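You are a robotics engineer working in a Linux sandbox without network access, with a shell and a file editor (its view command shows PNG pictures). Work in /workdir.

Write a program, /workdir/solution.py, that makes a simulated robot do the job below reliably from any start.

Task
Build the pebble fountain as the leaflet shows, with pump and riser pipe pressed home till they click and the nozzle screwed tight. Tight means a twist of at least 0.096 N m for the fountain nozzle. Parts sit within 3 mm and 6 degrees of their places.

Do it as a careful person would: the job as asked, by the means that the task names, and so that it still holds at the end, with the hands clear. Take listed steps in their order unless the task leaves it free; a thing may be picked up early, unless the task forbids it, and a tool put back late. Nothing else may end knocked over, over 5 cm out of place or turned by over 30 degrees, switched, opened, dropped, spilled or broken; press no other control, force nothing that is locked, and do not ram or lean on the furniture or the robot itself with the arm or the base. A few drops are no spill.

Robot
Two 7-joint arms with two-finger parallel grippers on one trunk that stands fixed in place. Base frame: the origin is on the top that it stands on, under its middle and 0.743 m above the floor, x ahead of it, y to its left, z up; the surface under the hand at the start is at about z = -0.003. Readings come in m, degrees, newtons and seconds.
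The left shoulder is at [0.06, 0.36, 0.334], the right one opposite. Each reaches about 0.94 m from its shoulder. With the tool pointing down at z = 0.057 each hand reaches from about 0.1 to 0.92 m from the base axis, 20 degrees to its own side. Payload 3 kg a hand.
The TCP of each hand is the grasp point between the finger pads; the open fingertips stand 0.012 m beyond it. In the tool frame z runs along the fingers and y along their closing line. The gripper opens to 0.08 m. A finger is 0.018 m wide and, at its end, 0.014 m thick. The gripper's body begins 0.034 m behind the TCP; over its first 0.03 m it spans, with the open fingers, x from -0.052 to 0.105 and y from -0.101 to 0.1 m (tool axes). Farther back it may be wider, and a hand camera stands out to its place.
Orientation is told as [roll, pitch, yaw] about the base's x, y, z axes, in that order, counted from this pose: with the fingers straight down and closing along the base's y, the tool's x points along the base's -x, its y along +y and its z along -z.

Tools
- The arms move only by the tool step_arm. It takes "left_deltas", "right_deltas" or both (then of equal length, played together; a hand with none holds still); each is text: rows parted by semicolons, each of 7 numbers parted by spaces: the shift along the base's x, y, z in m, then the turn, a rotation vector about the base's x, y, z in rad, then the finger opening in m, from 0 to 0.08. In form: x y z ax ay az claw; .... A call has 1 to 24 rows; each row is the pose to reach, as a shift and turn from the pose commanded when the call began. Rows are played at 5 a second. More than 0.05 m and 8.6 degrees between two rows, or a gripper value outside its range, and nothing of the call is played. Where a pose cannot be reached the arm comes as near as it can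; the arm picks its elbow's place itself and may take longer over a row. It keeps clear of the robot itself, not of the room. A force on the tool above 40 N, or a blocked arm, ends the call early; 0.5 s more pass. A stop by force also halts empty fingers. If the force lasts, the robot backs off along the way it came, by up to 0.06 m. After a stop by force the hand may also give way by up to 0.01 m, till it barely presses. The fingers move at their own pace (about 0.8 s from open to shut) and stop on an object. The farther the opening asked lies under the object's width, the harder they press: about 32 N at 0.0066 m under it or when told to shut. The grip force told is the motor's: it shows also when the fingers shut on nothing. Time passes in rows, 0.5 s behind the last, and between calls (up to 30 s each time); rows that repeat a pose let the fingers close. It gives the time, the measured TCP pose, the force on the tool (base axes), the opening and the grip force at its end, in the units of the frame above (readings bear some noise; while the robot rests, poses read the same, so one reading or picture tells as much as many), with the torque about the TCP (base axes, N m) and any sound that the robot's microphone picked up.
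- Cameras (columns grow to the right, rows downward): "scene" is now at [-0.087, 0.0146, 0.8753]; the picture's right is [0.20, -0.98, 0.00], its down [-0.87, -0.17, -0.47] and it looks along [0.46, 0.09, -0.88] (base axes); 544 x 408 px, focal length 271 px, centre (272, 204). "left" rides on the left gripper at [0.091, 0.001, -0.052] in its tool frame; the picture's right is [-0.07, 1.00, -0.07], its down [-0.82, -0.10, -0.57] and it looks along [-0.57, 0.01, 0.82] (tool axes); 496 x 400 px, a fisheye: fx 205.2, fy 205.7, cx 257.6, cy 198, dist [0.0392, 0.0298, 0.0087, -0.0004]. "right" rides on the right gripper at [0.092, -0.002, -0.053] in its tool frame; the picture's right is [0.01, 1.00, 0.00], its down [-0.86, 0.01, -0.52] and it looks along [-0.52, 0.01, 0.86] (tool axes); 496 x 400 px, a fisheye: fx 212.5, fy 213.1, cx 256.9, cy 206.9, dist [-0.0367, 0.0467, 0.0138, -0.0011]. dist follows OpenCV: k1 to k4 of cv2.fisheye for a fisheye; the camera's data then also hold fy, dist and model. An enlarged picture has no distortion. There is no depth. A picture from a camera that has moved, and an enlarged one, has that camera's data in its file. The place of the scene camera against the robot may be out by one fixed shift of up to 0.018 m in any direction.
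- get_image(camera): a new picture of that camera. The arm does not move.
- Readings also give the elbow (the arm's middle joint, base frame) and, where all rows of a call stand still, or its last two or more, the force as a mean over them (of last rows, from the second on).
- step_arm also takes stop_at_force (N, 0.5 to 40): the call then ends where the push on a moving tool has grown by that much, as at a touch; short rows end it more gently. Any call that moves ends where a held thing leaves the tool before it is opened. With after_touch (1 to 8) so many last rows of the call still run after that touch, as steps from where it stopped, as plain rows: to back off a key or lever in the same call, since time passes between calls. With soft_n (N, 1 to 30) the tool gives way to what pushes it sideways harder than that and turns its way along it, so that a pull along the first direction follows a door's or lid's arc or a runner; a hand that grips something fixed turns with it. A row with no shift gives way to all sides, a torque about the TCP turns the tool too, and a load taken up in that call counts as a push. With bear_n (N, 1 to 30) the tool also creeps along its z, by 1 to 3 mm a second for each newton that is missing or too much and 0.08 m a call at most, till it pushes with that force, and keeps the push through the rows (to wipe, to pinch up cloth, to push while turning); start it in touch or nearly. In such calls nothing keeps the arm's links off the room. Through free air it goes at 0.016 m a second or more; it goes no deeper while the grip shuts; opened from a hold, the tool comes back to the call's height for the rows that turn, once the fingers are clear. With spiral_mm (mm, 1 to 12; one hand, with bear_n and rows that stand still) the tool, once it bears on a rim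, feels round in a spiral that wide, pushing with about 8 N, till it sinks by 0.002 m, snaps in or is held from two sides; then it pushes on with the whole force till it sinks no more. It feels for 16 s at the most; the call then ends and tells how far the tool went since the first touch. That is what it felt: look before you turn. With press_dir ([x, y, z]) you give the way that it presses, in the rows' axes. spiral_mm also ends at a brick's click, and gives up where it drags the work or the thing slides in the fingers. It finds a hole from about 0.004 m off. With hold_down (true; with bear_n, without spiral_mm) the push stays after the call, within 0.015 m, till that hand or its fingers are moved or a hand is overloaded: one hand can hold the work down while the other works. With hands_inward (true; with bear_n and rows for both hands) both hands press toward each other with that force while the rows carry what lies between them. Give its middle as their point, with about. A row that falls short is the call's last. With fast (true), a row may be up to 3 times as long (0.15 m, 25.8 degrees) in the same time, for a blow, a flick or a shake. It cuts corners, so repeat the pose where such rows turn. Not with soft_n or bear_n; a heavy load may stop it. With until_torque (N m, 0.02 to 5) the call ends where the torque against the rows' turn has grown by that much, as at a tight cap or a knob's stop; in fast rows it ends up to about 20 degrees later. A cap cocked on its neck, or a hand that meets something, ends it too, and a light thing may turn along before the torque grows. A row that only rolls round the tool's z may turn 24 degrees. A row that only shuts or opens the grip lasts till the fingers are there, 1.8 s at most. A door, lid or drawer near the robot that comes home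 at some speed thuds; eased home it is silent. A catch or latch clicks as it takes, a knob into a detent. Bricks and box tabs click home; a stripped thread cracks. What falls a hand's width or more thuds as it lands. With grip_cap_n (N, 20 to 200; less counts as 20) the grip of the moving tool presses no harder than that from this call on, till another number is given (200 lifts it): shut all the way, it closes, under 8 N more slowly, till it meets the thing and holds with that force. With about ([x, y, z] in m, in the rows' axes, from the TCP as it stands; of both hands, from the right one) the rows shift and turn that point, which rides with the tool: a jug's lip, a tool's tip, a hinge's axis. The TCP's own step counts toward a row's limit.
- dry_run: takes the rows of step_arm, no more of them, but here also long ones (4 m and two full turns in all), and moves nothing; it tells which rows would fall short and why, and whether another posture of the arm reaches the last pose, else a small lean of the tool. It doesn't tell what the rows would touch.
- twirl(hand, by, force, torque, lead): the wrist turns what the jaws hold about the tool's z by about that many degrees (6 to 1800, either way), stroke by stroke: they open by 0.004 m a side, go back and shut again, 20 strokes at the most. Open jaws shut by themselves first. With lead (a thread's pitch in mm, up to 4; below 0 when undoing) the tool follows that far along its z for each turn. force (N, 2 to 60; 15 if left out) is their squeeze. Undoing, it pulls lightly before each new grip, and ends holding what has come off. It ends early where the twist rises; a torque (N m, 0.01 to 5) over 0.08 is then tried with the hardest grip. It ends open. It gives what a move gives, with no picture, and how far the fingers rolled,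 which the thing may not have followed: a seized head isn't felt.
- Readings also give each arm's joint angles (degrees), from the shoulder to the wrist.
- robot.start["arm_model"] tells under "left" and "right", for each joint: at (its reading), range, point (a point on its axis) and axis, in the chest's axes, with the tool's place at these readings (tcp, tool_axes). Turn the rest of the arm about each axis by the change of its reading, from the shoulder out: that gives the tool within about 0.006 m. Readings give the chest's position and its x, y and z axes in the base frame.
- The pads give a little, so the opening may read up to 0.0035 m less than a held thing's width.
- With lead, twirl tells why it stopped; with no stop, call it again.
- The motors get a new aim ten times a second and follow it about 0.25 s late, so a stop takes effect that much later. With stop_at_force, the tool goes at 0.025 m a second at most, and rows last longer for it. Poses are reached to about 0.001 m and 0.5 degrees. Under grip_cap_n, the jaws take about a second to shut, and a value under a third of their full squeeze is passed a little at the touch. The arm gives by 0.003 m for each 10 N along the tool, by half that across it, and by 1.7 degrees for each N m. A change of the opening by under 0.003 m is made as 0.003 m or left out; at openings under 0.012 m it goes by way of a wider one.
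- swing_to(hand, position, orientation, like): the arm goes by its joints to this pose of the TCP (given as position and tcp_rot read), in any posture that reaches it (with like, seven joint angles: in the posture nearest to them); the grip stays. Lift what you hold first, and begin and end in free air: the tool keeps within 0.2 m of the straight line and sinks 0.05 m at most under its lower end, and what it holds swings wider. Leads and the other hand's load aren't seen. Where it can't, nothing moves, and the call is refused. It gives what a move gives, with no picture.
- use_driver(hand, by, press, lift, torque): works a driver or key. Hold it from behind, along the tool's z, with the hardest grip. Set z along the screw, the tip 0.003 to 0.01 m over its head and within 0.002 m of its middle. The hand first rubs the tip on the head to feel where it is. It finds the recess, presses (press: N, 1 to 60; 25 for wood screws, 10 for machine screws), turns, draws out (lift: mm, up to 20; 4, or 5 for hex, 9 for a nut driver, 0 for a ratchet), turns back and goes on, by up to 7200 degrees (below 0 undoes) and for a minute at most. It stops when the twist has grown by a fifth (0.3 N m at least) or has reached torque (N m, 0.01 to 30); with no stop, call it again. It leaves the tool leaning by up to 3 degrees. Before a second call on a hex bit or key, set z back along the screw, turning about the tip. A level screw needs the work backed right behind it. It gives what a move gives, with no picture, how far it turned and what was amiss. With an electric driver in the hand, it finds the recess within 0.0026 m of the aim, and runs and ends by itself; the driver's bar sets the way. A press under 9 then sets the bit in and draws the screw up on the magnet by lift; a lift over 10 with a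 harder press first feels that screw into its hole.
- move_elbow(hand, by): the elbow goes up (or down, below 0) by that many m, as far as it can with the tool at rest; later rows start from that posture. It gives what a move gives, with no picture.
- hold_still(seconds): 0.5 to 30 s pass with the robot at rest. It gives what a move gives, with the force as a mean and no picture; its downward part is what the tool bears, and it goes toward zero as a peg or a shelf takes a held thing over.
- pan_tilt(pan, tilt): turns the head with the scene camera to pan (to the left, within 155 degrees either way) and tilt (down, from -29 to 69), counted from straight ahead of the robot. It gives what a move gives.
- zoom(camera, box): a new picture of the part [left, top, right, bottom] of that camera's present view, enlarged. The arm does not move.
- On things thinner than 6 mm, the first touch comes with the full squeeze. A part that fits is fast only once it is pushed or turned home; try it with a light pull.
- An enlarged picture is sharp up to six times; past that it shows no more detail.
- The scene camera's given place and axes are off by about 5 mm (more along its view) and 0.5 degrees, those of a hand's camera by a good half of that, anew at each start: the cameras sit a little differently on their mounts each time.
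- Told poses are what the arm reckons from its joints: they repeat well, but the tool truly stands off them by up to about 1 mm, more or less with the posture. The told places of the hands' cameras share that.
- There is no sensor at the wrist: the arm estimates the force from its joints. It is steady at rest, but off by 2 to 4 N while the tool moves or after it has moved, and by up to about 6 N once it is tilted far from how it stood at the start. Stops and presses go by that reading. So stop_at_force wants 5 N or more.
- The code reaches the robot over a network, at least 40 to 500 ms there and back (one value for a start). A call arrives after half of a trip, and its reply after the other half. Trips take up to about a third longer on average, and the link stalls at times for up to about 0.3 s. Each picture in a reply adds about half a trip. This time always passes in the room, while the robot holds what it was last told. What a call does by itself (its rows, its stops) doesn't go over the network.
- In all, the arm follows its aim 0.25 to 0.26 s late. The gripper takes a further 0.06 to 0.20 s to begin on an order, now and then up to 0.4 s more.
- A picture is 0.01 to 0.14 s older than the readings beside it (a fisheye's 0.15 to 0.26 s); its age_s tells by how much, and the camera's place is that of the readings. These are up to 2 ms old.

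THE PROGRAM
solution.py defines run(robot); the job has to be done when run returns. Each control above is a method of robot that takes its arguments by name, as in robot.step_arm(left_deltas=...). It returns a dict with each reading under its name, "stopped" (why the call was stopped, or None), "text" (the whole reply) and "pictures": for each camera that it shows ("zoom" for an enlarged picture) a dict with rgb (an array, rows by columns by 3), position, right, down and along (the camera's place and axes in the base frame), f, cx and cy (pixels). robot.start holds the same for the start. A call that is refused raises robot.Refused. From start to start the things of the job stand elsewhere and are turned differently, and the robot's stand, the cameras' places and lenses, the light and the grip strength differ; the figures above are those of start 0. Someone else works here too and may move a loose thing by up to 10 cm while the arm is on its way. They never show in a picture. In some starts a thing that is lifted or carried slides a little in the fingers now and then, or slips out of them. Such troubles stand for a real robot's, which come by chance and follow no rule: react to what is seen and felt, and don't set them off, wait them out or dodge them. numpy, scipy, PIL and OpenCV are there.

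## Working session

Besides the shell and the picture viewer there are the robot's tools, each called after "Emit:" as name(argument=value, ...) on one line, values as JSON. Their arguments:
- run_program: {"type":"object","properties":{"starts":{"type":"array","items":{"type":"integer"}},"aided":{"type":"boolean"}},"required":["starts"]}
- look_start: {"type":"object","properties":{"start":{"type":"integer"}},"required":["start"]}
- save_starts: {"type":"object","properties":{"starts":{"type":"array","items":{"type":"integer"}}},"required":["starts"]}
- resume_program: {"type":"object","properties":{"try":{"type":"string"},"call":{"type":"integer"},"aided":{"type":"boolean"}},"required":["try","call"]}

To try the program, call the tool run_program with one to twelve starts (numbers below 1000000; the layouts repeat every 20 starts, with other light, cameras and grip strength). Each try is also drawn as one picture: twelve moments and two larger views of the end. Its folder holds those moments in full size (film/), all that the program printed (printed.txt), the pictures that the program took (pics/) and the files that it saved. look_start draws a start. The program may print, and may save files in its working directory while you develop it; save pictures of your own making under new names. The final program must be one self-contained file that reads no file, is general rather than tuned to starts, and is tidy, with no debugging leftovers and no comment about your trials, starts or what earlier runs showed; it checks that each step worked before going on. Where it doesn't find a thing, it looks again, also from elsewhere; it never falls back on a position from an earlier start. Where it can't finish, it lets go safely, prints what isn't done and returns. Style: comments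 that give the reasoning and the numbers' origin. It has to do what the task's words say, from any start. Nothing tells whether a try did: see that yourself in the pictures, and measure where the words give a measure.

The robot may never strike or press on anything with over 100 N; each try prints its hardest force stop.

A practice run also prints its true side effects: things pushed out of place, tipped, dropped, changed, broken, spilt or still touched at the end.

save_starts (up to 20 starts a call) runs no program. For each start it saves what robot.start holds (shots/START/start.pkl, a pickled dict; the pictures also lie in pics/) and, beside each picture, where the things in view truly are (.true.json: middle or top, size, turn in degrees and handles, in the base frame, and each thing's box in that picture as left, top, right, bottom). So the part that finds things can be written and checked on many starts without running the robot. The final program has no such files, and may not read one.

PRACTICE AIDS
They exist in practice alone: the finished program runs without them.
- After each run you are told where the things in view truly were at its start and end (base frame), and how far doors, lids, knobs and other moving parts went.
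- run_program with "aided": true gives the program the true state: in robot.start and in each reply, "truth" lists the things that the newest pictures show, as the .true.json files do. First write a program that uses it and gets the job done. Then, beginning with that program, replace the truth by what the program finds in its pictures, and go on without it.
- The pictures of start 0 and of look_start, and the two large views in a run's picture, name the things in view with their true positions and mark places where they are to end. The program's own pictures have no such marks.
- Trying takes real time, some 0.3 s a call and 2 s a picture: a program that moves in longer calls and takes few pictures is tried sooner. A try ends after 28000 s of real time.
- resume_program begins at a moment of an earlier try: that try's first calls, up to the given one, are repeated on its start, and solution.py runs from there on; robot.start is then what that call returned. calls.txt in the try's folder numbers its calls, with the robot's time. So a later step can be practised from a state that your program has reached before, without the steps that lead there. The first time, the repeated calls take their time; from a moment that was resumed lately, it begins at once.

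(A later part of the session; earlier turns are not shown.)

```bash
cd /workdir && cat src/55_world.py src/40_parts.py dev.py
```

```text
# ---------------------------------------------------------------- what is where

# Qualities of sightings. Chance matches reach about 0.3, so anything under SURE needs a close look.
LEAST_QUALITY, SURE, CLOSE_UP = 0.15, 0.35, 1.0
TALLEST = 0.32  # m: the leaflets stand higher than anything else on the table


def best_of(things):
    return max(things, key=lambda thing: thing.quality, default=None)


def distinct(sightings):
    """The best sighting of each thing, best first."""
    kept = []
    for thing in sorted(sightings, key=lambda thing: -thing.quality):
        if thing.quality > LEAST_QUALITY and not any(thing.overlaps(other) for other in kept):
            kept.append(thing)
    return kept


def share_out(sightings, kinds):
    """Give each entry of `kinds` the thing that, over all pictures, looks most like it."""
    groups = [[other for other in sightings if other.overlaps(thing)] for thing in distinct(sightings)]
    likeness = np.zeros((len(groups), len(kinds)))
    for row, group in zip(likeness, groups):
        row[:] = [sum(thing.quality**2 for thing in group if thing.kind.whole is kind) for kind in kinds]
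        row *= best_of(group).quality**2 / row.max()
    return [best_of(thing for thing in groups[i] if thing.kind.whole is kinds[j])
            for i, j in zip(*optimize.linear_sum_assignment(-likeness)) if likeness[i, j] > LEAST_QUALITY**2]


def board_top(board):
    return apply(board.T, rectangle(*BOARD.solids[0].max(0)) * board.scale / 1000)


def wood_tints(board, picture):
    """The tints at those of some spots on the board that the picture shows."""
    top = board_top(board)
    spots = np.linspace(np.linspace(top[0], top[1], 20), np.linspace(top[3], top[2], 20), 10).reshape(-1, 3)
    return picture.sample(picture.project(spots)[None], picture.tints)[0][picture.shows(spots)]


def searches_on(board, pictures):
    """Searches for what stands on the board."""
    top = board_top(board)
    for picture in pictures:
        wood = wood_tints(board, picture)
        if len(wood) > 20:
            bare = picture.bare | picture.silhouette([top]) & against(picture.tints, np.median(wood, 0), WOOD_SPREAD)[1]
            # The board's own narrow sides are ground, too.
            bare = cv2.morphologyEx(np.uint8(bare), cv2.MORPH_CLOSE, disc(2.5 * pixels_per_mm(picture, board.place)))
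            yield Search(picture, bare > 0, top[0, 2], top)


def lowest_view(picture, cells, clear, size):
    """For each cell, the least height at which the picture looks past it at `clear` pixels."""
    # Half a cell is taken off, so that thin rods cannot slip between the cells.
    clear = cv2.erode(np.uint8(clear), disc(5 * size)) > 0
    heights = np.full(len(cells), TALLEST, np.float32)
    for level in np.arange(0, TALLEST, COARSE):
        cut = np.flatnonzero(heights > level)
        cut = cut[picture.marked(cells[cut] + level * UP, clear)]
        heights[cut[picture.shows(cells[cut] + level * UP, picture.robot)]] = level
    return heights


class World:
    """What the program knows of the table, the cameras and the state of the build."""

    def __init__(self):
        self.mounts = {camera: np.eye(4) for camera in HANDS + ("scene",)}
        self.basin = self.board = self.clutter = self.bare = None
        self.loose, self.leaflets = [], []
        self.mistaken = []  # sightings that a close look did not bear out
        self.fallen = set()  # the kinds that may lie on their side
        self.done = self.checked = 0  # how many parts have been put in, and how many steps are finished

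    @property
    def table(self):
        return self.basin.place[2] if self.basin else 0.0  # the robot stands on the table's level

    @property
    def scale(self):
        return self.basin.scale

    def seated(self, step):
        """The part of a step where it belongs."""
        kind, x, z, yaw = step
        return Thing(kind, self.basin.T @ upright(np.array([x, 0, z]) * self.scale / 1000, yaw), self.scale)

    def built(self):
        return [self.seated(step) for step in STEPS[:self.done]]

    def fitted(self, kind):
        return next(thing for thing in self.built() if thing.kind is kind)

    def take_back(self):
        """The last part is not in after all."""
        self.done -= 1
        self.fallen.add(STEPS[self.done][0])

    def things(self):
        return [thing for thing in (self.basin, self.board, *self.built(), *self.loose) if thing]

    def spot_basin(self, pictures, scales):
        """The best sighting of the basin, the same way round as before.

        At first its x axis is taken to the robot's right, as the leaflet shows it to a reader."""
        seen = best_of(thing for picture in pictures
                       for thing in Search(picture, picture.bare, self.table).sightings(BASIN, scales))
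        if seen is None or seen.quality < LEAST_QUALITY:
            raise Trouble("the basin is not to be seen")
        before = yaw_of(self.basin.T) if self.basin else -90
        return seen.at(upright(seen.place, before + wrap(yaw_of(seen.T) - before, 180)))

    def line_up_scene(self, pictures):
        """Correct the scene camera's place by the basin, which the hands have measured."""
        whole = pictures[0]
        seen = self.spot_basin([whole], self.scale * np.array([0.97, 1, 1.03]))
        eye = self.basin.place + (whole.eye - seen.place) * self.scale / seen.scale
        for picture in pictures:
            picture.remount(pose(apply(inverse(whole.carrier), eye)))
        Fit(BASIN.shape + BAYS, pictures, self.basin.T, self.scale, doubt(mount=(10, 0.3, 0.3)))
        self.mounts["scene"] = whole.mount

    def take_stock(self, pictures):
        """Find everything anew in the pictures of a survey, of which the first is the head's."""
        wholes = [picture for picture in pictures if picture.whole]
        seen = self.spot_basin(wholes, [self.scale])
        if seen.quality > SURE and not np.allclose(seen.T, self.basin.T, atol=[0.03] * 3 + [0.006]):
            self.basin.T = Fit(BASIN.shape, pictures, seen.T, self.scale, doubt(across=5, yaw=2), 5).T
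        for picture in pictures:
            picture.screens += [B for thing in [self.basin] + self.built() for B in thing.boxes()]
        self.find_leaflets(pictures)
        self.find_parts(pictures)
        self.map_clutter(wholes)

    def find_board(self, searches, pictures):
        """Other kits have such boards as well; ours is the one with the pipe on it."""
        found = []
        for board in distinct(thing for search in searches for thing in search.sightings(BOARD, [self.scale]))[:3]:
            board.T = best_fit(BOARD, pictures, [board.T], self.scale, doubt(5, yaw=3), 6).T
            pipes = [pipe.quality for search in searches_on(board, pictures)
                     for pipe in search.sightings(PIPE, [self.scale])]
            board.quality += 2 * max(pipes, default=0) + bool(self.board and self.board.overlaps(board))
            found.append(board)
        if not found:
            raise Trouble("the board that holds the pipe is not to be seen")
        self.board = best_of(found)

    def find_leaflets(self, pictures):
        self.leaflets = []
        for T, scale in islice(Search(pictures[0], pictures[0].bare, self.table).leaflets(), 2):
            fit = Fit(LEAFLET.shape, pictures, T, scale, doubt(across=10, yaw=3, size=3), 10)
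            in_view = pictures[0].shows(model_edges(LEAFLET.shape, fit.T, fit.scale, pictures[0])[0]).mean()
            self.debug = getattr(self, 'debug', []) + [round(fit.support * in_view, 2)]  #DEV
            if fit.support * in_view > (0.65 if self.leaflets else 0.45):  # a second one is mostly hidden
                self.leaflets.append(Thing(LEAFLET, fit.T, fit.scale))

    def find_parts(self, pictures):
        """Find a loose part for each step that is still to do, as far as the pictures show them."""
        kinds = [step[0] for step in STEPS[self.done:]]
        on_mat = [Search(picture, picture.bare, self.table) for picture in pictures]
        close = [picture for picture in pictures if not picture.whole]
        self.find_board(on_mat, close)
        on_board = list(searches_on(self.board, close))
        found = []
        sides = [side for kind in kinds if kind in self.fallen for side in kind.sides]
        for kind in dict.fromkeys(kinds + sides):
            ruled_out = [self.basin] + [thing for thing in self.mistaken if thing.kind.whole is kind.whole]
            for search in on_mat + on_board:
                if kind is DECK or not search.picture.whole:
                    found += [thing for thing in search.sightings(kind, [self.scale])
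                              if thing.overlaps(self.board) == (search in on_board)
                              and not any(map(thing.overlaps, ruled_out))]
        self.all = found  #DEV
        self.loose = share_out(found, kinds)

    def map_clutter(self, pictures):
        """Whatever is not known counts as tall, until a picture shows ground or a known thing behind it."""
        cells = map_cells(COARSE, self.table).reshape(-1, 3)
        known = [solid for thing in self.things() if thing.quality > SURE for solid in thing.solids()]
        wood = self.board and np.median(np.concatenate([wood_tints(self.board, p) for p in pictures]), 0)
        over_mat, over_wood = [], []
        for picture in pictures:
            size = pixels_per_mm(picture, picture.eye * [1, 1, 0])
            clear = picture.bare | picture.silhouette(known, 2 + 9 * size)
            over_mat.append(lowest_view(picture, cells, clear, size))
            if self.board:
                lightness = cv2.morphologyEx(picture.tints[..., 2], cv2.MORPH_GRADIENT, disc(1))
                flat = (np.linalg.norm((picture.tints - wood) / WOOD_SPREAD, axis=2) < 1) & (lightness < 0.15)
                flat = cv2.dilate(cv2.erode(np.uint8(flat), disc(8 * size)), disc(2 + 12 * size)) > 0
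                over_wood.append(lowest_view(picture, cells, clear | flat, size))
        heights = np.min(over_mat, 0)
        if over_wood:  # plain wood in two pictures is a board, with at most some small parts on it
            heights = np.minimum(heights, np.maximum(np.sort(over_wood, 0)[1], 0.02))
        bare = np.any([picture.marked(cells, picture.bare) & picture.shows(cells) for picture in pictures], 0)
        self.clutter, self.bare = (x.reshape(map_cells(COARSE, 0).shape[:2]) for x in (heights, bare))

    def surroundings(self):
        """Heights above the table on the coarse map: the clutter, and the wall along the mat's far edge."""
        cells = map_cells(COARSE, 0)[..., :2]
        patches = ndimage.label(ndimage.binary_opening(self.bare, iterations=2))[0]
        near = patches[(patches > 0) & (abs(cells[..., 0] - 0.25) < 0.2)]
        mat = cv2.approxPolyDP(cv2.convexHull(np.float32(cells[np.isin(patches, near)])), COARSE, True)[:, 0]
        normals = (np.roll(mat, -1, 0) - mat)[:, ::-1] * [1, -1]
        ahead = unit(normals[np.argmax(normals[:, 0])])
        axes = np.array([ahead, ahead[::-1] * [-1, 1]]).T
        beyond, before = cells @ axes - (mat @ axes).max(0), (mat @ axes).min(0) - cells @ axes
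        heights = self.clutter.copy()
        # Nothing stands on the table's rim, in the gap beside it or on the robot's side of it.
        heights[(before[..., 0] > -0.03) | (abs(before[..., 1] - 0.02) < 0.06)] = 0
        for x, y, radius in ROBOT_FEET:
            heights[np.linalg.norm(cells - [x, y], axis=2) < radius] = 0
        for leaflet in self.leaflets:  # their shape is known better than the map has it
            local = apply(inverse(leaflet.T), map_cells(COARSE, 0))
            heights[(local[..., 0] > -0.03) & (abs(local[..., 1]) < 0.03 + LEAFLET_FACE[0, 1] * leaflet.scale / 1000)] = 0
        heights[beyond[..., 0] > -0.01] = 9
        return heights


# ---------------------------------------------------------------- the kit

class Kind:
    """A sort of part, in mm, with its origin in the middle of its underside.

    solids: convex clouds, the main body first; rims: further edges that show in pictures;
    period: the turn (degrees) after which it looks the same, 0 if it is round;
    grip: the height of the fingertips on it; grip_period: the turn between ways to close them on it;
    leans: how the hand may lean to fit it; drop: how far it may slide into its seat by itself.
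    """

    def __init__(self, name, colour, solids, rims=(), period=0, grip=1.2, grip_period=1, leans=(0,), drop=0):
        self.name, self.colour, self.solids = name, np.array(colour).T, solids
        self.period, self.grip, self.grip_period, self.leans, self.drop = period, grip, grip_period, leans, drop
        self.shape = [outline(solids[0])] + [outline(s, 96 // max(3, len(solids))) for s in solids[1:]] + list(rims)
        self.height = max(solid[:, 2].max() for solid in solids)
        self.radius = np.hypot(*solids[0].T[:2]).max()
        self.whole, self.lie, self.sides = self, np.eye(4), []

    def can_tip(self, *turns):
        """Add the ways in which it can lie on its side after a fall, each as a sort of its own."""
        for yaw in turns:
            R = turn([0, 1, 0], 90) @ turn(UP, yaw)
            solids = sorted((solid @ R.T for solid in self.solids), key=lambda solid: -np.ptp(solid, axis=0).prod())
            shift = -np.array([solids[0][:, 0].mean(), 0, solids[0][:, 2].min()])
            # Leans count against the part's own axis, so 90 degrees is an upright hand.
            side = Kind(self.name, self.colour.T, [solid + shift for solid in solids],
                        period=360 if len(solids) > 1 else 180, leans=(60, 75, 45, 90, -60, -75, -45))
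            side.whole, side.lie = self, pose(shift, R)
            self.sides.append(side)

    def coloured(self, tints):
        return np.all((tints > self.colour[0]) & (tints < self.colour[1]), -1)


def pebble(name, colour, half_length, half_width, height, waves):
    """A blunt ellipsoid with a hole; `waves` are the 3rd and 4th harmonics (percent) of its outline."""
    a = np.arange(48) * 2 * np.pi / 48
    uneven = 1 + np.dot(waves, [np.cos(3 * a), np.sin(3 * a), np.cos(4 * a), np.sin(4 * a)]) / 100
    loop = circle(1, 0) * [half_length, half_width, 0] * uneven[:, None]
    cloud = np.concatenate([loop * (1 - v**4) ** 0.2 + UP * height * (1 + v) / 2
                            for v in np.sin(np.linspace(-1.45, 1.45, 13))])
    return Kind(name + " pebble", colour, [cloud], [rim(circle(6.45, height - 0.3))], 360,
                grip_period=180, **THREADED)


# Colours are ranges of a part's tones (see `tones`) less the mat's, which takes out the light.
ANY = (-9, 9)
PALE, STONE, DARK = ([(-0.35, 0.15), (-0.35, 0.2), lightness] for lightness in ((0, 9), (-0.5, 0.65), (-9, 0.1)))
BLUE, BRICK, OCHRE = [ANY, (-9, -0.25), ANY], [(-9, -0.4), ANY, ANY], [ANY, (0.2, 9), ANY]
WOOD, METAL = [(-9, -0.05), (-0.05, 9), (-0.2, 9)], [ANY, ANY, ANY]

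# Leaning by 45 degrees lets the pipe pass beside the palm, up to the camera, so a part can be taken far
# down along it. The lowest pebble has 40 mm left to slide.
THREADED = dict(leans=(45, 20, 0), drop=52)

# Sizes were measured on enlarged pictures of the parts. A kit is larger or smaller than this by a
# few percent as a whole; that factor is measured on the basin.
BASIN = Kind("basin", METAL, [rounded_box(125.8, 72.7, 3.6, 62.4, 9.9, 3.9)], period=180)
BASIN_SCALES = (0.94, 0.98, 1.02, 1.06)
# The room inside it, down to the ledges at its ends and to the frames on its floor.
HOLLOWS = [rectangle(115, 62, 52.7), rectangle(105, 62, 17.8)]
# The black frames on the basin's floor that take the pump and the two filters.
BAYS = [only(outline(slab(50.9, 20.7, 9.4, 17.8)), lambda x, y, z: abs(x) > 26)] + [
    rim(rectangle(half, 17.9, z, x), 32, side)
    for half, x, top in ((21.7, 0, 15), (10.2, 37.7, 17.8), (10.2, -37.7, 17.8)) for z, side in ((9.4, -1), (top, 1))]
PEGS = ((-19.3, -24), (38.6, -24), (96.5, -24), (-67.5, 14.5), (9.6, 24), (67.5, 24))
BOARD_TOP = 9.6
BOARD = Kind("board", WOOD, [slab(120.5, 48.2, 0, 9.6)] + [lathe((5.3, 9.6), (5.3, 19)) + [x, y, 0] for x, y in PEGS],
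             period=360)
LEAFLET_FACE = np.array([[0, 211.5, 0], [0, -211.5, 0], [151, -211.5, 266], [151, 211.5, 266]])
LEAFLET = Kind("leaflet", PALE, [LEAFLET_FACE])
PUMP = Kind("pump", DARK, [rounded_box(21.25, 17.4, 0, 29, 2.8, 2.8), lathe((4.3, 29), (4.3, 37.7), (3.4, 38.7))],
            period=180, grip=14, grip_period=90)
FILTER = Kind("filter", BLUE, [rounded_box(9.65, 17.4, 0, 32.9, 1.9, 1.9)], period=180, grip=16, grip_period=90)
PIPE = Kind("pipe", METAL, [lathe((7.65, 0), (7.65, 11.7)), lathe((5.85, 12), (5.85, 161.8), (4.4, 164.5)),
                            lathe((3.8, 164.5), (3.8, 172), (2.95, 173))], grip=140)
PIPE_TIP = [rim(circle(2.95, 173), 48), rim(circle(4.4, 164.5), 48, 1), outline(PIPE.solids[2], 32),
            only(outline(lathe((5.85, 140), (5.85, 161.8)), 48), lambda x, y, z: (z > 141) & (z < 161))]
DECK = Kind("deck", DARK, [slab(117.3, 64.2, 0, 3.9), lathe((14.4, 3.9), (14.4, 19.3))], [rim(circle(6.3, 19.3))],
            period=180, grip=5.6, leans=(45,), drop=68)
RING = Kind("ring", METAL, [lathe((9.8, 0), (10.6, 0.8), (10.6, 10.8), (9.8, 11.6))], [rim(circle(6.3, 11.6))],
            **THREADED)
NOZZLE = Kind("nozzle", METAL, [lathe((12, 0), (12.5, 0.5), (12.5, 13.3)), lathe((8.7, 22.8), (8.7, 23.3))],
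              [rim(circle(7.2, 23.3), 16)], grip=2, leans=(45, 20, 0))
NOZZLE_PITCH = 1.25
CUP = Kind("cup", METAL, [lathe((22.55, 0), (22.55, 12.6))], [rim(circle(19.2, 12.6))],
           grip=4.6, leans=(45, -20))
LIGHT = Kind("tea light", PALE, [lathe((18.4, 0), (18.4, 15.4))], [rim(circle(18.4, 15.4), 32, 1)],
             grip=7, leans=(45, -20), drop=4)
GREY = pebble("grey", STONE, 59.6, 26.8, 17.4, (2, -2.2, 0.4, 1.3))
RED = pebble("red", BRICK, 52, 25.5, 17.4, (3.3, -0.3, -1.3, -0.3))
WHITE = pebble("white", PALE, 44.4, 23.8, 16.4, (0.4, 3.2, 0.2, 1.2))
BLACK = pebble("black", DARK, 38.1, 22.2, 16.4, (-2.7, 1.5, -0.2, 1.3))
YELLOW = pebble("yellow", OCHRE, 31.8, 20.4, 15.4, (-3, -1.2, 1, 0))
SHALLOW = {NOZZLE: 0.0031, CUP: 0.004}  # m that they sink: onto the pipe till the thread takes, into the deck's rings
for sort in (PUMP, FILTER, PIPE, RING, NOZZLE, LIGHT):
    sort.can_tip(*((0, 90) if sort.period else (0,)))

# The leaflet's steps in their order: the part, then its place in the basin's frame (mm along the
# basin, mm above the table) and its turn in the leaflet's view from above (degrees).
STEPS = [(PUMP, 0, 10.3, 0), (FILTER, -37.7, 10.3, 0), (FILTER, 37.7, 10.3, 0), (PIPE, 0, 39, 0),
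         (DECK, 0, 52.7, 0), (GREY, 0, 72.3, 0),
         (RING, 0, 89.3, 0), (RED, 0, 100.9, 25), (RING, 0, 118.3, 0), (WHITE, 0, 129.9, -20),
         (RING, 0, 146.3, 0), (BLACK, 0, 157.9, 15), (RING, 0, 174.3, 0), (YELLOW, 0, 185.9, -10),
         (NOZZLE, 0, 203.3, 0), (CUP, -88, 56.6, 0), (CUP, 88, 56.6, 0), (LIGHT, -88, 60.5, 0), (LIGHT, 88, 60.5, 0)]


# ======================= development harness (not in the final file)
import pickle,time,sys,os,traceback
np.set_printoptions(suppress=True,precision=2,linewidth=200)
cv2.setNumThreads(1)
LOG=open('log.txt','w',buffering=1)
KINDS={k.name:k for k in [s[0] for s in STEPS]+[BASIN,BOARD,LEAFLET]}
class Proxy:
    def __init__(s,r): s.r=r;s.n=0;s.start=r.start;s.Refused=r.Refused;s.truth=None
    def __getattr__(s,name):
        def call(**kw):
            s.n+=1
            try: L=getattr(s.r,name)(**kw)
            except s.Refused as e: print(s.n,name,'REFUSED',str(e)[:40],kw.get('hand'),[a.q.tolist() for a in JOB.arms if a.hand==kw.get('hand')],np.round(kw.get('like',0),1).tolist(),file=LOG);raise
            if name not in('zoom','get_image'):
                h=kw.get('hand') or ('left' if 'left_deltas' in kw else 'right');f=sys._getframe(1);st=[]
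                while f and len(st)<7: st.append(f.f_code.co_name);f=f.f_back
                x={k:v for k,v in L.items() if k in('heard','fingers rolled') or 'reach' in k or 'hardest press' in k}
                print(s.n,'%.0f'%L['clock'],'<'.join(a for a in st[2:] if a[0]!='<' and a not in('build','run','fill')),h[0],(np.array(L[h+'_position'])*1000).round(1),'F',L[h+'_contact_force'],'w',L[h+'_gripper_width'],('STOP '+L['stopped'][:70]) if L['stopped'] else '',x or '',file=LOG)
            return L
        return call
KINDS.update({k.name+str(i):v for k in list(KINDS.values()) for i,v in enumerate(k.sides)})
def plain(t): return t and ([n for n,k in KINDS.items() if k is t.kind][0],t.T,t.scale,t.quality)
def unplain(d): return d and Thing(KINDS[d[0]],*d[1:])
def overlay(fit,pic,size=230):
    k=size/pic.size.max();im=cv2.resize((255*(pic.rgb[:,:,::-1]/255.)**.65).astype(np.uint8),None,fx=k,fy=k,interpolation=cv2.INTER_AREA)
    P=model_edges(fit.shape,fit.T,fit.scale,pic)[0]
    for u in pic.project(P)[pic.shows(P)]: cv2.circle(im,tuple((((u+.5)*k-.5)*16).round().astype(int)),12,(255,0,255),-1,cv2.LINE_AA,4)
    out=np.zeros((size,size,3),np.uint8);out[:im.shape[0],:im.shape[1]]=im[::-1,::-1][:size,:size];return out
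_init=Fit.__init__;NF=[0]
def _fit(s,shape,pictures,T,scale,sigma,*a,**k):
    s.dev=[p.mount for p in pictures],T,scale,sigma;_init(s,shape,pictures,T,scale,sigma,*a,**k)
def record(s,who):
    cams,T,scale,sigma=s.dev;pictures=s.pictures
    NF[0]+=1;d=JOB.world.checked;tag='%02d_%03d_%s'%(d,NF[0],who)
    print('  fit',tag,STEPS[min(d,18)][0].name,'sup %.2f/%.2f'%(s.support,s.closeness),'mv',s.moved[sigma>1e-4].round(1),'at',(1000*s.T[:3,3]).round(1),'%.1f sc %.3f'%(yaw_of(s.T),s.scale),file=LOG)
    for i,p in enumerate(pictures[-2:]):
        im=overlay(s,p);cv2.putText(im,'%d %s %.2f'%(d,who[:10],s.support),(2,12),0,.4,(0,255,255),1);cv2.imwrite('f%s_%d.jpg'%(tag,i),im)
    pickle.dump(dict(T0=T,T=s.T,scale0=scale,scale=s.scale,sigma=sigma,kit=JOB.world.scale,support=s.support,tools=[a.tool for a in JOB.arms],pics=[dict({k:v for k,v in p.__dict__.items() if k not in('rgb','tints','bare','robot')},mount=c,rgb=cv2.imencode('.jpg',p.rgb,[1,97,7,0x111111])[1]) for p,c in zip(pictures,cams)]),open('f%s.pkl'%tag,'wb'))
Fit.__init__=_fit
_fill=Job.fill
def dump(s,name):
    W=s.world;R=s.rig.robot
    pickle.dump(dict(start={k:v for k,v in R.start.items() if k!='truth'},world={k:v for k,v in W.__dict__.items() if k in('mounts','clutter','bare','done','checked')},fallen=[k.name for k in W.fallen],one={k:plain(getattr(W,k)) for k in('basin','board')},many={k:[plain(t) for t in getattr(W,k)] for k in('loose','leaflets','mistaken')},mat=s.mat,arms=[(a.tool,a.opening,a.q,plain(a.held)) for a in s.arms]),open('%s%d.pkl'%(name,R.n),'wb'))
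def fill(s,seat):
    W=s.world;dump(s,'s')
    if W.done>=UNTIL: raise KeyboardInterrupt
    print('== step',W.done,seat.kind.name,'call',s.rig.robot.n,'cpu %.0f'%time.process_time(),'loose',len(W.loose),file=LOG)
    try: _fill(s,seat)
    except Trouble: dump(s,'t');raise
Job.fill=fill
_run=run;_jinit=Job.__init__
def jinit(s,robot):
    global JOB
    JOB=s
    if not RESUME: return _jinit(s,robot)
    D=pickle.load(open('/workdir/runs/%s/s%d.pkl'%RESUME,'rb'));now=robot.start;robot.start=D['start'];robot.n=RESUME[1]
    _jinit(s,robot);W=s.world;W.__dict__.update(D['world']);s.mat=D['mat'];s.calibrated=True
    s.rig.do('hold_still',seconds=.5)
    for k,v in D['one'].items(): setattr(W,k,unplain(v))
    for k,v in D['many'].items(): setattr(W,k,[unplain(x) for x in v])
    for a,d in zip(s.arms,D['arms']): a.opening=d[1]
    W.fallen={KINDS[n] for n in D['fallen']}
    s.raise_arms=lambda:None
    def once(): del s.survey
    s.survey=once
Job.__init__=jinit
def run(robot):
    t=time.time()
    try: _run(Proxy(robot))
    except KeyboardInterrupt: pass
    except Exception: print(traceback.format_exc()[-700:])
    print('steps',JOB.world.done,'calls',JOB.rig.robot.n,'real %.0f cpu %.0f'%(time.time()-t,time.process_time()),'MB',__import__('resource').getrusage(0).ru_maxrss//1024)
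RESUME=None;UNTIL=99
```

```bash
cd /workdir && cat src/10_kin.py src/15_body.py; cat t8.py
```

```text
from collections import namedtuple
from copy import copy
from functools import lru_cache
from itertools import combinations, islice, product

import cv2
import numpy as np
from scipy import ndimage, optimize
from scipy.spatial import cKDTree
from scipy.spatial.transform import Rotation

UP = np.array([0.0, 0.0, 1.0])
FINGERS_DOWN = np.diag([-1.0, 1.0, -1.0])
HANDS = ("left", "right")


class Trouble(Exception):
    """A step did not work out; the caller may try it again."""


# ---------------------------------------------------------------- geometry

def unit(v):
    v = np.asarray(v, float)
    return v / np.maximum(np.linalg.norm(v, axis=-1, keepdims=True), 1e-12)


def first(row):
    return row[0]


def wrap(angle, period=360.0):
    return (angle + period / 2) % period - period / 2


def turn(axis, degrees):
    """Rotation matrices about one axis, for any array of angles."""
    k = np.cross(np.eye(3), axis)
    a = np.radians(degrees)[..., None, None]
    return np.eye(3) + np.sin(a) * k + (1 - np.cos(a)) * (k @ k)


def pose(position=(0, 0, 0), rotation=np.eye(3)):
    T = np.eye(4)
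    T[:3, :3], T[:3, 3] = rotation, position
    return T


def upright(position, yaw=0.0):
    return pose(position, turn(UP, yaw))


def shifted(T, by):
    return pose(T[:3, 3] + by, T[:3, :3])


def inverse(T):
    return pose(-T[:3, :3].T @ T[:3, 3], T[:3, :3].T)


def apply(T, points):
    return np.asarray(points, float) @ T[:3, :3].T + T[:3, 3]


def yaw_of(T):
    return np.degrees(np.arctan2(T[1, 0], T[0, 0]))


def tilt_of(T):
    return np.degrees(np.arccos(np.clip(T[2, 2], -1, 1)))


def rotvec(R):
    return Rotation.from_matrix(R).as_rotvec()


def from_rotvec(v):
    return Rotation.from_rotvec(v).as_matrix()


def tool_axes(yaw, lean=0.0):
    """Fingers down, leaning about their closing line; lean > 0 raises the camera's side."""
    return turn(UP, yaw) @ turn([0, 1, 0], lean) @ FINGERS_DOWN


def angle_about(axis, u, v):
    """The angle about axis that takes u to v."""
    cos = np.sum(u * v, -1) - (u @ axis) * (v @ axis)
    return np.degrees(np.arctan2(np.cross(u, v) @ axis, cos))


def two_angles(a, b, u, v, branch):
    """Angles with turn(a) @ turn(b) @ u = v (Paden-Kahan 2); NaN where there are none."""
    u, v, ab, normal = unit(u), unit(v), a @ b, np.cross(a, b)
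    s = (ab * (u @ b) - v @ a) / (ab * ab - 1)
    t = (ab * (v @ a) - u @ b) / (ab * ab - 1)
    rest = (1 - s * s - t * t - 2 * s * t * ab) / (normal @ normal)
    r = branch * np.sqrt(np.where(rest >= 0, rest, np.nan))
    between = s[..., None] * a + t[..., None] * b + r[..., None] * normal
    return angle_about(a, between, v), angle_about(b, u, between)


def rotate(R, v):
    return (R @ v[..., None])[..., 0]


def transposed(R):
    return np.swapaxes(R, -1, -2)


class Kinematics:
    """One arm's model, from robot.start["arm_model"]. Joint angles are in degrees."""

    def __init__(self, start, hand):
        model = start["arm_model"][hand]
        chest = np.array(start["chest position"])
        self.at = np.array(model["at"])
        self.low, self.high = np.array(model["range"]).T
        self.points = np.array(model["point"]) + chest
        self.axes = unit(model["axis"])
        axes = Rotation.from_matrix(np.array(model["tool_axes"]).T).as_matrix()
        self.tool = pose(np.array(model["tcp"]) + chest, axes)
        self.shoulder = self.points[1]

    def forward(self, q):
        """Tool poses, joint points and joint axes for postures q (n by 7)."""
        q = np.atleast_2d(q)
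        R, p = np.tile(np.eye(3), (len(q), 1, 1)), np.zeros((len(q), 3))
        points, axes = [], []
        for point, axis, angle in zip(self.points, self.axes, (q - self.at).T):
            points.append(R @ point + p)
            axes.append(R @ axis)
            R = R @ turn(axis, angle)
            p = points[-1] - R @ point
        T = np.tile(np.eye(4), (len(q), 1, 1))
        T[:, :3, :3], T[:, :3, 3] = R, p
        return T @ self.tool, np.stack(points, 1), np.stack(axes, 1)

    def jacobian(self, q):
        T, points, axes = self.forward(q)
        linear = np.cross(axes, T[:, None, :3, 3] - points)
        return T, transposed(np.concatenate([linear, axes], 2))

    def postures(self, T, step=6.0):
        """All postures that reach T, with the last joint sampled every `step` degrees."""
        a, shoulder, elbow, wrist = self.axes, self.shoulder, self.points[3], self.points[5]
        t7 = np.arange(self.low[6] + 3, self.high[6] - 3, step) - self.at[6]
        G = T @ inverse(self.tool)
        R = G[:3, :3] @ turn(a[6], -t7)
        reach = apply(G, self.points[6]) + R @ (wrist - self.points[6]) - shoulder
        # The distance from shoulder to wrist sets the elbow; it keeps the side it bends to.
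        upper, fore = shoulder - elbow, wrist - elbow
        cos = (upper @ upper + fore @ fore - np.sum(reach**2, 1))
        cos /= 2 * np.linalg.norm(upper) * np.linalg.norm(fore)
        bend = angle_about(a[3], upper, fore)
        t4 = np.sign(bend) * np.degrees(np.arccos(np.where(abs(cos) <= 1, cos, np.nan))) - bend
        R4 = turn(a[3], t4)
        found = []
        for wrist_branch in (1, -1):
            t5, t6 = two_angles(a[4], a[5], rotate(transposed(R), -reach),
                                transposed(R4) @ upper - fore, wrist_branch)
            R3 = R @ transposed(R4 @ turn(a[4], t5) @ turn(a[5], t6))
            for shoulder_branch in (1, -1):
                t1, t2 = two_angles(a[0], a[1], a[2], R3 @ a[2], shoulder_branch)
                rest = transposed(turn(a[0], t1) @ turn(a[1], t2)) @ R3
                t3 = angle_about(a[2], a[3], rest @ a[3])
                found.append(np.stack([t1, t2, t3, t4, t5, t6, t7], 1))
        middle = (self.low + self.high) / 2
        q = np.concatenate(found)
        q = middle + wrap(q[np.isfinite(q).all(1)] + self.at - middle)
        return q[self.slack(q) > 1]

    def slack(self, q):
        """Degrees left to the nearest joint end."""
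        return np.minimum(q - self.low, self.high - q).min(-1)

    def strain(self, q, easy):
        """About 1 for easy postures; it grows near joint ends and where the tool loses a freedom."""
        weakest = np.linalg.svd(self.jacobian(q)[1], compute_uv=False)[:, -1]
        return np.sum(((q - easy) / 120) ** 2, 1) + 12 / self.slack(q) + 0.06 / weakest

    def follow(self, q, by):
        """The postures after a straight shift of the tool with least joint motion; NaN if out of reach."""
        q = np.atleast_2d(q).copy()
        begin = self.forward(q)[0]
        steps = int(np.linalg.norm(by) / 0.02) + 1
        for k in range(1, steps + 3):
            T, J = self.jacobian(q)
            E = begin[:, :3, :3] @ transposed(T[:, :3, :3])
            twist = (E - transposed(E))[:, [2, 0, 1], [1, 2, 0]] / 2
            error = np.c_[begin[:, :3, 3] + np.multiply(by, min(k / steps, 1)) - T[:, :3, 3], twist]
            pull = np.linalg.solve(J @ transposed(J) + 1e-5 * np.eye(6), error[..., None])
            q += np.degrees((transposed(J) @ pull)[..., 0])
        q[np.linalg.norm(error, axis=1) > 0.002] = np.nan
        return q


# ---------------------------------------------------------------- the robot's body

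def box(x, y, z, pitch=0.0):
    """A box from its spans in mm, pitched about its middle: the map from the cube [-1, 1]^3 to metres."""
    spans = np.array([x, y, z]) / 1000
    return pose(spans.mean(1), turn([0, 1, 0], pitch) * np.ptp(spans, axis=1) / 2)


def skin(boxes, spacing):
    """Points on the faces of boxes, at most `spacing` apart."""
    found = []
    for B in boxes:
        counts = np.ceil(2 * np.linalg.norm(B[:3, :3], axis=0) / spacing).astype(int) + 1
        grid = np.stack(np.meshgrid(*(np.linspace(-1, 1, n) for n in counts)), -1).reshape(-1, 3)
        found.append(apply(B, grid[abs(grid).max(1) == 1]))
    return np.concatenate(found)


# The gripper in its tool frame: the data sheet's figures, refined on pictures of the hand.
PALM = [box((-22, 22), (-102, 102), (-50, -34)),
        box((-32, 32), (-104, 104), (-105, -50)),
        box((-45, 45), (-95, 95), (-145, -105)),        # wrist
        box((-53, -27), (-21, 21), (-81, -42)),         # housing opposite the camera
        box((22, 80), (-6, 6), (-91, -77), -24),        # camera stalk
        box((75, 100), (-14, 14), (-80, -45), -42)]     # camera
SIGHT = pose(rotation=turn([0, 1, 0], -58))  # the tool's frame, turned so that z runs from the camera to the pads
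FINGER_TIP, FINGER_HALF_WIDTH, WIDEST = 0.012, 0.009, 0.08


def fingers(opening):
    inner = 500 * opening
    return [B for side in (1, -1) for B in (
        box((-9, 9), (side * inner, side * (inner + 14)), (-6, 12)),
        box((-10.5, 10.5), (side * (inner + 5), side * (inner + 27)), (-40, -6)))]


def balls(centres, radius):
    """Spheres as rows of x, y, z and radius; `centres` lists arrays of equal shape."""
    centres = np.stack(centres, -2)
    return np.concatenate([centres, np.full(centres.shape[:-1] + (1,), radius)], -1)


HAND_BALLS = np.r_[balls([np.array([0, y, -0.07]) for y in np.linspace(-0.075, 0.075, 5)], 0.042),
                   balls([np.array([0, y, -0.125]) for y in (-0.05, 0, 0.05)], 0.048),
                   balls([np.array([x, 0, -0.065]) for x in (-0.035, 0.055, 0.087)], 0.025),
                   balls([np.array([0, y, -0.015]) for y in (-0.035, 0.035)], 0.02)]
# The post that carries the head: its foot, the plate on it and the pole, which leans back.
POST_BALLS = np.r_[balls([np.array([0, 0, z]) for z in (0.01, 0.04)], 0.052),
                   balls([np.array([x, 0, 0.09]) for x in (-0.06, -0.015, 0.03)], 0.034),
                   balls(list(np.linspace([0, 0, 0.12], [-0.17, 0, 0.85], 20)), 0.03),
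                   balls([np.array([-0.12, 0, 0.88])], 0.1)]
# Circles (x, y, radius) round the flat plates on which the arms and the post stand.
ROBOT_FEET = ((0.02, 0.36, 0.22), (0.02, -0.36, 0.22), (-0.02, 0, 0.13))


def stand_balls(shoulder):
    """The part of an arm that never moves, from the table up to the shoulder."""
    return np.r_[shoulder[:2], 0, 0] + np.array([
        [-0.005, 0, 0.02, 0.085], [-0.07, 0, 0.03, 0.1], [0, 0, 0.09, 0.07], [0, 0, 0.15, 0.065],
        [0, 0, 0.21, 0.065], [0, 0, 0.27, 0.075]])


def arm_balls(kinematics, q):
    """For postures q: the tool poses, and spheres round the upper arm and the forearm."""
    T, points, axes = kinematics.forward(q)
    p, a = np.swapaxes(points, 0, 1), np.swapaxes(axes, 0, 1)
    back = a[4] * np.sign(np.sum(a[4] * (p[3] - p[4]), 1, keepdims=True))
    upper = [balls([p[1] + s * a[1] for s in (-0.06, 0.06)], 0.068),
             balls([p[1] + s * (p[2] - p[1]) for s in (0.25, 0.45, 0.65, 0.85)], 0.067)]
    fore = [balls([p[3] + s * a[3] for s in (-0.05, 0.05)] + [p[4] + s * back for s in (0.2, 0.26, 0.32)], 0.062),
            balls([p[4] + s * back + t * a[5] for s in (0, 0.07, 0.14) for t in (-0.075, 0.075)], 0.05),
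            balls([p[4]] + [p[6] - s * T[:, :3, 2] for s in (0.02, 0.07, 0.12)], 0.052)]
    return T, np.concatenate(upper, 1), np.concatenate(fore, 1)


def hand_balls(tools, load, grow=0.0):
    """Spheres round the hand and its load, for each of several tool poses."""
    spheres = np.tile(np.r_[HAND_BALLS, load] + [0, 0, 0, grow], (len(tools), 1, 1))
    spheres[..., :3] = carried(tools, spheres[..., :3])
    return spheres


def carried(tools, points):
    """Tool-frame points under each of several tool poses."""
    return points @ transposed(tools[:, :3, :3]) + tools[:, None, :3, 3]


def gap(these, those):
    """The least distance between two sets of spheres, for each posture."""
    a, b = these[..., :3], those[..., :3]
    squared = np.sum(a * a, -1)[..., :, None] + np.sum(b * b, -1)[..., None, :] - 2 * a @ transposed(b)
    return (np.sqrt(abs(squared)) - these[..., :, None, 3] - those[..., None, :, 3]).min((-1, -2))


def cubes(spheres):
    """Boxes that hide about as much as the spheres do."""
    return [pose(ball[:3], 0.85 * ball[3] * np.eye(3)) for ball in spheres]
exec(open('lib.py').read())
from multiprocessing import Pool
cv2.setNumThreads(1)
def one(s):
    W,A=loadworld(s);t=time.time();out=[];ims=[]
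    for i,st in enumerate(STEPS):
        W.done=i;seat=W.seated(st);c=[p for p in W.loose if p.kind is st[0]]
        m=None
        for tag,how in (('','fitting'),('S','staging')):
            for p in c:
                pl=Planner(W,A,p);m=getattr(pl,how)(p,seat)
                if m: break
            if m: break
        if m: out.append(tag+m.arm.hand[0]+'%.0f'%(180-tilt_of(m.take.tool))+':%.0f'%m.cost)
        else:
            out.append('XX'+st[0].name[:4]);im=mapimg(Planner(W,A)).copy();u=np.array([1100-1-100,700-1-50])-((p.place[:2]-MAP_FROM)/FINE)[::-1]
            im=cv2.getRectSubPix(im,(200,200),tuple(u));cv2.putText(im,'%d %s'%(s,p.kind.name),(5,15),0,.5,(255,255,255));ims.append(im)
        W.loose.remove(p)
    print(s,'%.0fs'%(time.time()-t),' '.join(out),flush=True);return ims
with Pool(2) as p: ims=sum(p.map(one,[int(a) for a in sys.argv[1:]] or STARTS,1),[])
if ims: mont(ims,'tmp/a.png',7,.9)
```

```bash
cd /workdir && grep -n "def measure_seat" -A32 src.bak1/80_job.py | head -60; grep -n "def is_clear\|def clear" -A14 src.bak1/60_plan.py; cat lib.py | head -60; cat ed.py
```

```text
234:    def measure_seat(self, arm, planner, seat):
235-        """Where the seat is for this hand: seen past the held part from two sides, in the posture that will fit it."""
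236-        thing, shape, mouth = self.landmark(seat)
237-        others = [other for other in self.world.built() if not np.allclose(other.T, thing.T)]
238-        above = shifted(nearest_turn(seat, yaw_of(arm.part(arm.aim).T)) @ inverse(arm.held.T),
239-                        (planner.limits(seat)["clearance"] + 0.015) * UP)
240-        spot = np.r_[seat.place[:2], mouth]
241-        views = []
242-        for offset in np.concatenate([circle(r, 0, 12) for r in (0.03, 0.045, 0.06, 0.08, 0.1)]):
243-            tool = shifted(above, offset)
244-            view = arm.view_from(tool)
245-            view.screens += arm.part(tool).boxes()
246-            shown = view.shows(spot + circle(0.012 if thing.kind is PIPE else 0.028, 0, 24)).mean()
247-            if planner.lift_needed(shifted(tool, -0.01 * UP), arm.width) == 0 and planner.passes(arm.part(tool)):
248-                views.append((shown - 3 * np.linalg.norm(offset), offset))
249-        pair = max(combinations(views, 2), default=[(0, 0 * UP)],
250-                   key=lambda pair: pair[0][0] + pair[1][0] + min(0.6, 10 * np.linalg.norm(pair[0][1] - pair[1][1])))
251-        pictures = []
252-        for _, offset in pair:
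253-            arm.move(shifted(above, offset))
254-            radius = {PIPE: 0.02, BASIN: 0.06, DECK: 0.075}.get(thing.kind, 0.04)
255-            pictures.append(arm.picture(spot + circle(radius, 0), others + [arm.part(arm.tool)]))
256-        guesses = [thing.T, match_near(shape, thing, pictures[0], 6)]
257-        sigma = doubt(across=3, height=1, yaw=2 * (thing.kind is BASIN))
258-        fit = max((Fit(shape, pictures, T, thing.scale, sigma, 1.5) for T in guesses), key=lambda fit: fit.closeness)
259-        if fit.support < 0.25:
260-            raise Trouble(f"the seat of the {seat.kind.name} is not where it was")
261-        correction = fit.T @ inverse(thing.T)
262-        return seat.at(correction @ seat.T), apply(correction, spot)[2]
263-
264-    def feel_down(self, arm, home, depth, end):
265-        """Go down to `end` above a pose, most slowly from `depth` on; returns how far above it the hand got."""
266-        arm.renew_aim()
125:    def clear(self, arm, q, load=None):
126-        """Which postures keep off the room and the robot. Without `load`, the hand may be down at its work."""
127-        T, upper, fore = arm_balls(arm.kinematics, q)
128-        hand = hand_balls(T, NO_LOAD if load is None else load)
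129-        links = np.concatenate([upper, fore], 1)
130-        clear = (arm.kinematics.slack(q) > 4) & self.aloft(links) & (gap(links, arm.neighbours) > 0.015)
131-        clear &= (gap(hand, np.r_[arm.neighbours, arm.stand]) > 0) & (gap(hand, upper) > 0.01)
132-        return clear & (gap(fore, arm.stand) > 0.01) & (load is None or self.aloft(hand))
133-
134-    def rise_needed(self, tool, least, load):
135-        """How far straight up the hand has to go before it may swing."""
136-        spheres = hand_balls(tool[None], load, 0.01)
137-        over_all = self.world.table + TALLEST + spheres[..., 3] - spheres[..., 2]  # no height helps with the wall
138-        return max(least, np.minimum(self.sunk(spheres), over_all).max() + 0.005)
139-
import glob,pickle,time,sys
for f in sorted(glob.glob('src/*.py')): exec(compile(open(f).read(),f,'exec'))
from mont import mont
np.set_printoptions(suppress=True,precision=2,linewidth=200)
SURV=sorted(glob.glob('runs/02[78]_start*/survey.pkl'))
STARTS=[int(f[14:16]) for f in SURV]
def surv(s): return pickle.load(open([f for f in SURV if f'start{s}/' in f][0],'rb'))
def survpics(S):
    K={h:Kinematics(S['start'],h) for h in HANDS};out=[]
    for cam,key,d,L in S['pics']:
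        sc=cubes(POST_BALLS[:-1])
        for h in HANDS:
            T,u,f=arm_balls(K[h],L[h+'_joint angles'])
            sc+=cubes(np.r_[u[0],f[0],stand_balls(K[h].shoulder)])+[T[0]@B for B in PALM+fingers(.08)]
        p=Picture(d,None,np.eye(4),sc,key!='zoom');p.camera=cam;out.append(p)
    return out
def drawon(pic,things,gamma=.7,label=True):
    im=(255*(pic.rgb[:,:,::-1]/255.)**gamma).astype(np.uint8)
    for t in things:
        P,_=model_edges(t.kind.shape if hasattr(t,'kind') else t.shape,t.T,t.scale,pic)
        U=pic.project(P)[pic.shows(P)]
        for u in U: cv2.circle(im,tuple((u*16).round().astype(int)),14,(255,0,255),-1,cv2.LINE_AA,4)
        if len(U) and label and hasattr(t,'kind'): cv2.putText(im,'%s %.2f'%(t.kind.name[:3],t.quality),tuple(U.max(0).astype(int)),0,.4,(0,255,255),1)
    return im
NAMES={'fountain basin':BASIN,'filter cartridge':FILTER,'candle cup':CUP,'white pebble':WHITE,'grey pebble':GREY,'fountain deck':DECK,'black pebble':BLACK,'red pebble':RED,'tea light':LIGHT,'spacer ring':RING,'fountain pump':PUMP,'yellow pebble':YELLOW}
def trueworld(s):
    S=surv(s);P=survpics(S);tr=S['truth'][0]
    for p in P:
        if p.whole: tone=mat_tone(p,0)
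        p.tints,p.bare=against(tones(p),tone,MAT_SPREAD)
    W=World();W.basin=Thing(BASIN,upright([*tr['centre'][:2],tr['foot_top_z'][0]],tr['yaw']),tr['size'][0]/.251)
    W.basin.T=upright(W.basin.place,-90+wrap(yaw_of(W.basin.T)+90,180));W.line_up_scene(P[:9])
    for p in P: p.remount(W.mounts[p.camera]);p.screens+=W.basin.boxes()
    return S,P,W
exec(open('learn.py').read())

KINDS={k.name:k for k in {s[0] for s in STEPS}}
class FakeArm:
    def __init__(s,start,h):
        s.hand=h;s.kinematics=Kinematics(start,h);s.stand=stand_balls(s.kinematics.shoulder);s.failures=[];s.q=PARKED
        o=Kinematics(start,HANDS[h=='left']);T,u,f=arm_balls(o,PARKED)
        s.neighbours=np.r_[POST_BALLS,np.r_[stand_balls(o.shoulder),u[0],f[0],hand_balls(T,NO_LOAD)[0]]+[0,0,0,KEEP_OFF]]
def loadworld(s):
    D=pickle.load(open(f'tmp/w{s}.pkl','rb'));W=World();W.basin=Thing(BASIN,D['basin'],D['scale']);W.board=Thing(BOARD,D['board'],W.scale);W.clutter=D['clutter'];W.bare=D.get('bare')
    W.loose=[Thing(KINDS[n],T,W.scale,q) for n,T,q in D['loose']]
    W.leaflets=[Thing(LEAFLET,*l) for l in D.get('leaflets',[])]
    return W,[FakeArm(D['start'],h) for h in HANDS]
def mapimg(pl):
    h=np.clip((pl.heights-pl.world.table)/.35,0,1)**.5
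    return cv2.applyColorMap(np.uint8(255*h),cv2.COLORMAP_TURBO)[::-1,::-1][50:620,100:1000]

def loadfit(f):
    D=pickle.load(open(f,'rb'));P=[]
    for d in D['pics']:
        p=Picture.__new__(Picture);p.__dict__.update(d);p.rgb=cv2.imdecode(p.rgb,1);p.remount(p.mount);P.append(p)
    return D,P
def sub(f,a,b):
    f=f if '.' in f else __import__('glob').glob(f'/workdir/src/{f}*')[0]
    s=open(f).read();assert s.count(a)==1,(f,a,s.count(a));open(f,'w').write(s.replace(a,b))
def between(f,a,b,new):
    f=f if '.' in f else __import__('glob').glob(f'/workdir/src/{f}*')[0]
    s=open(f).read();assert s.count(a)==1,(f,a,s.count(a));i=s.index(a);j=s.index(b,i+1) if b else len(s);open(f,'w').write(s[:i]+new+s[j:])
```

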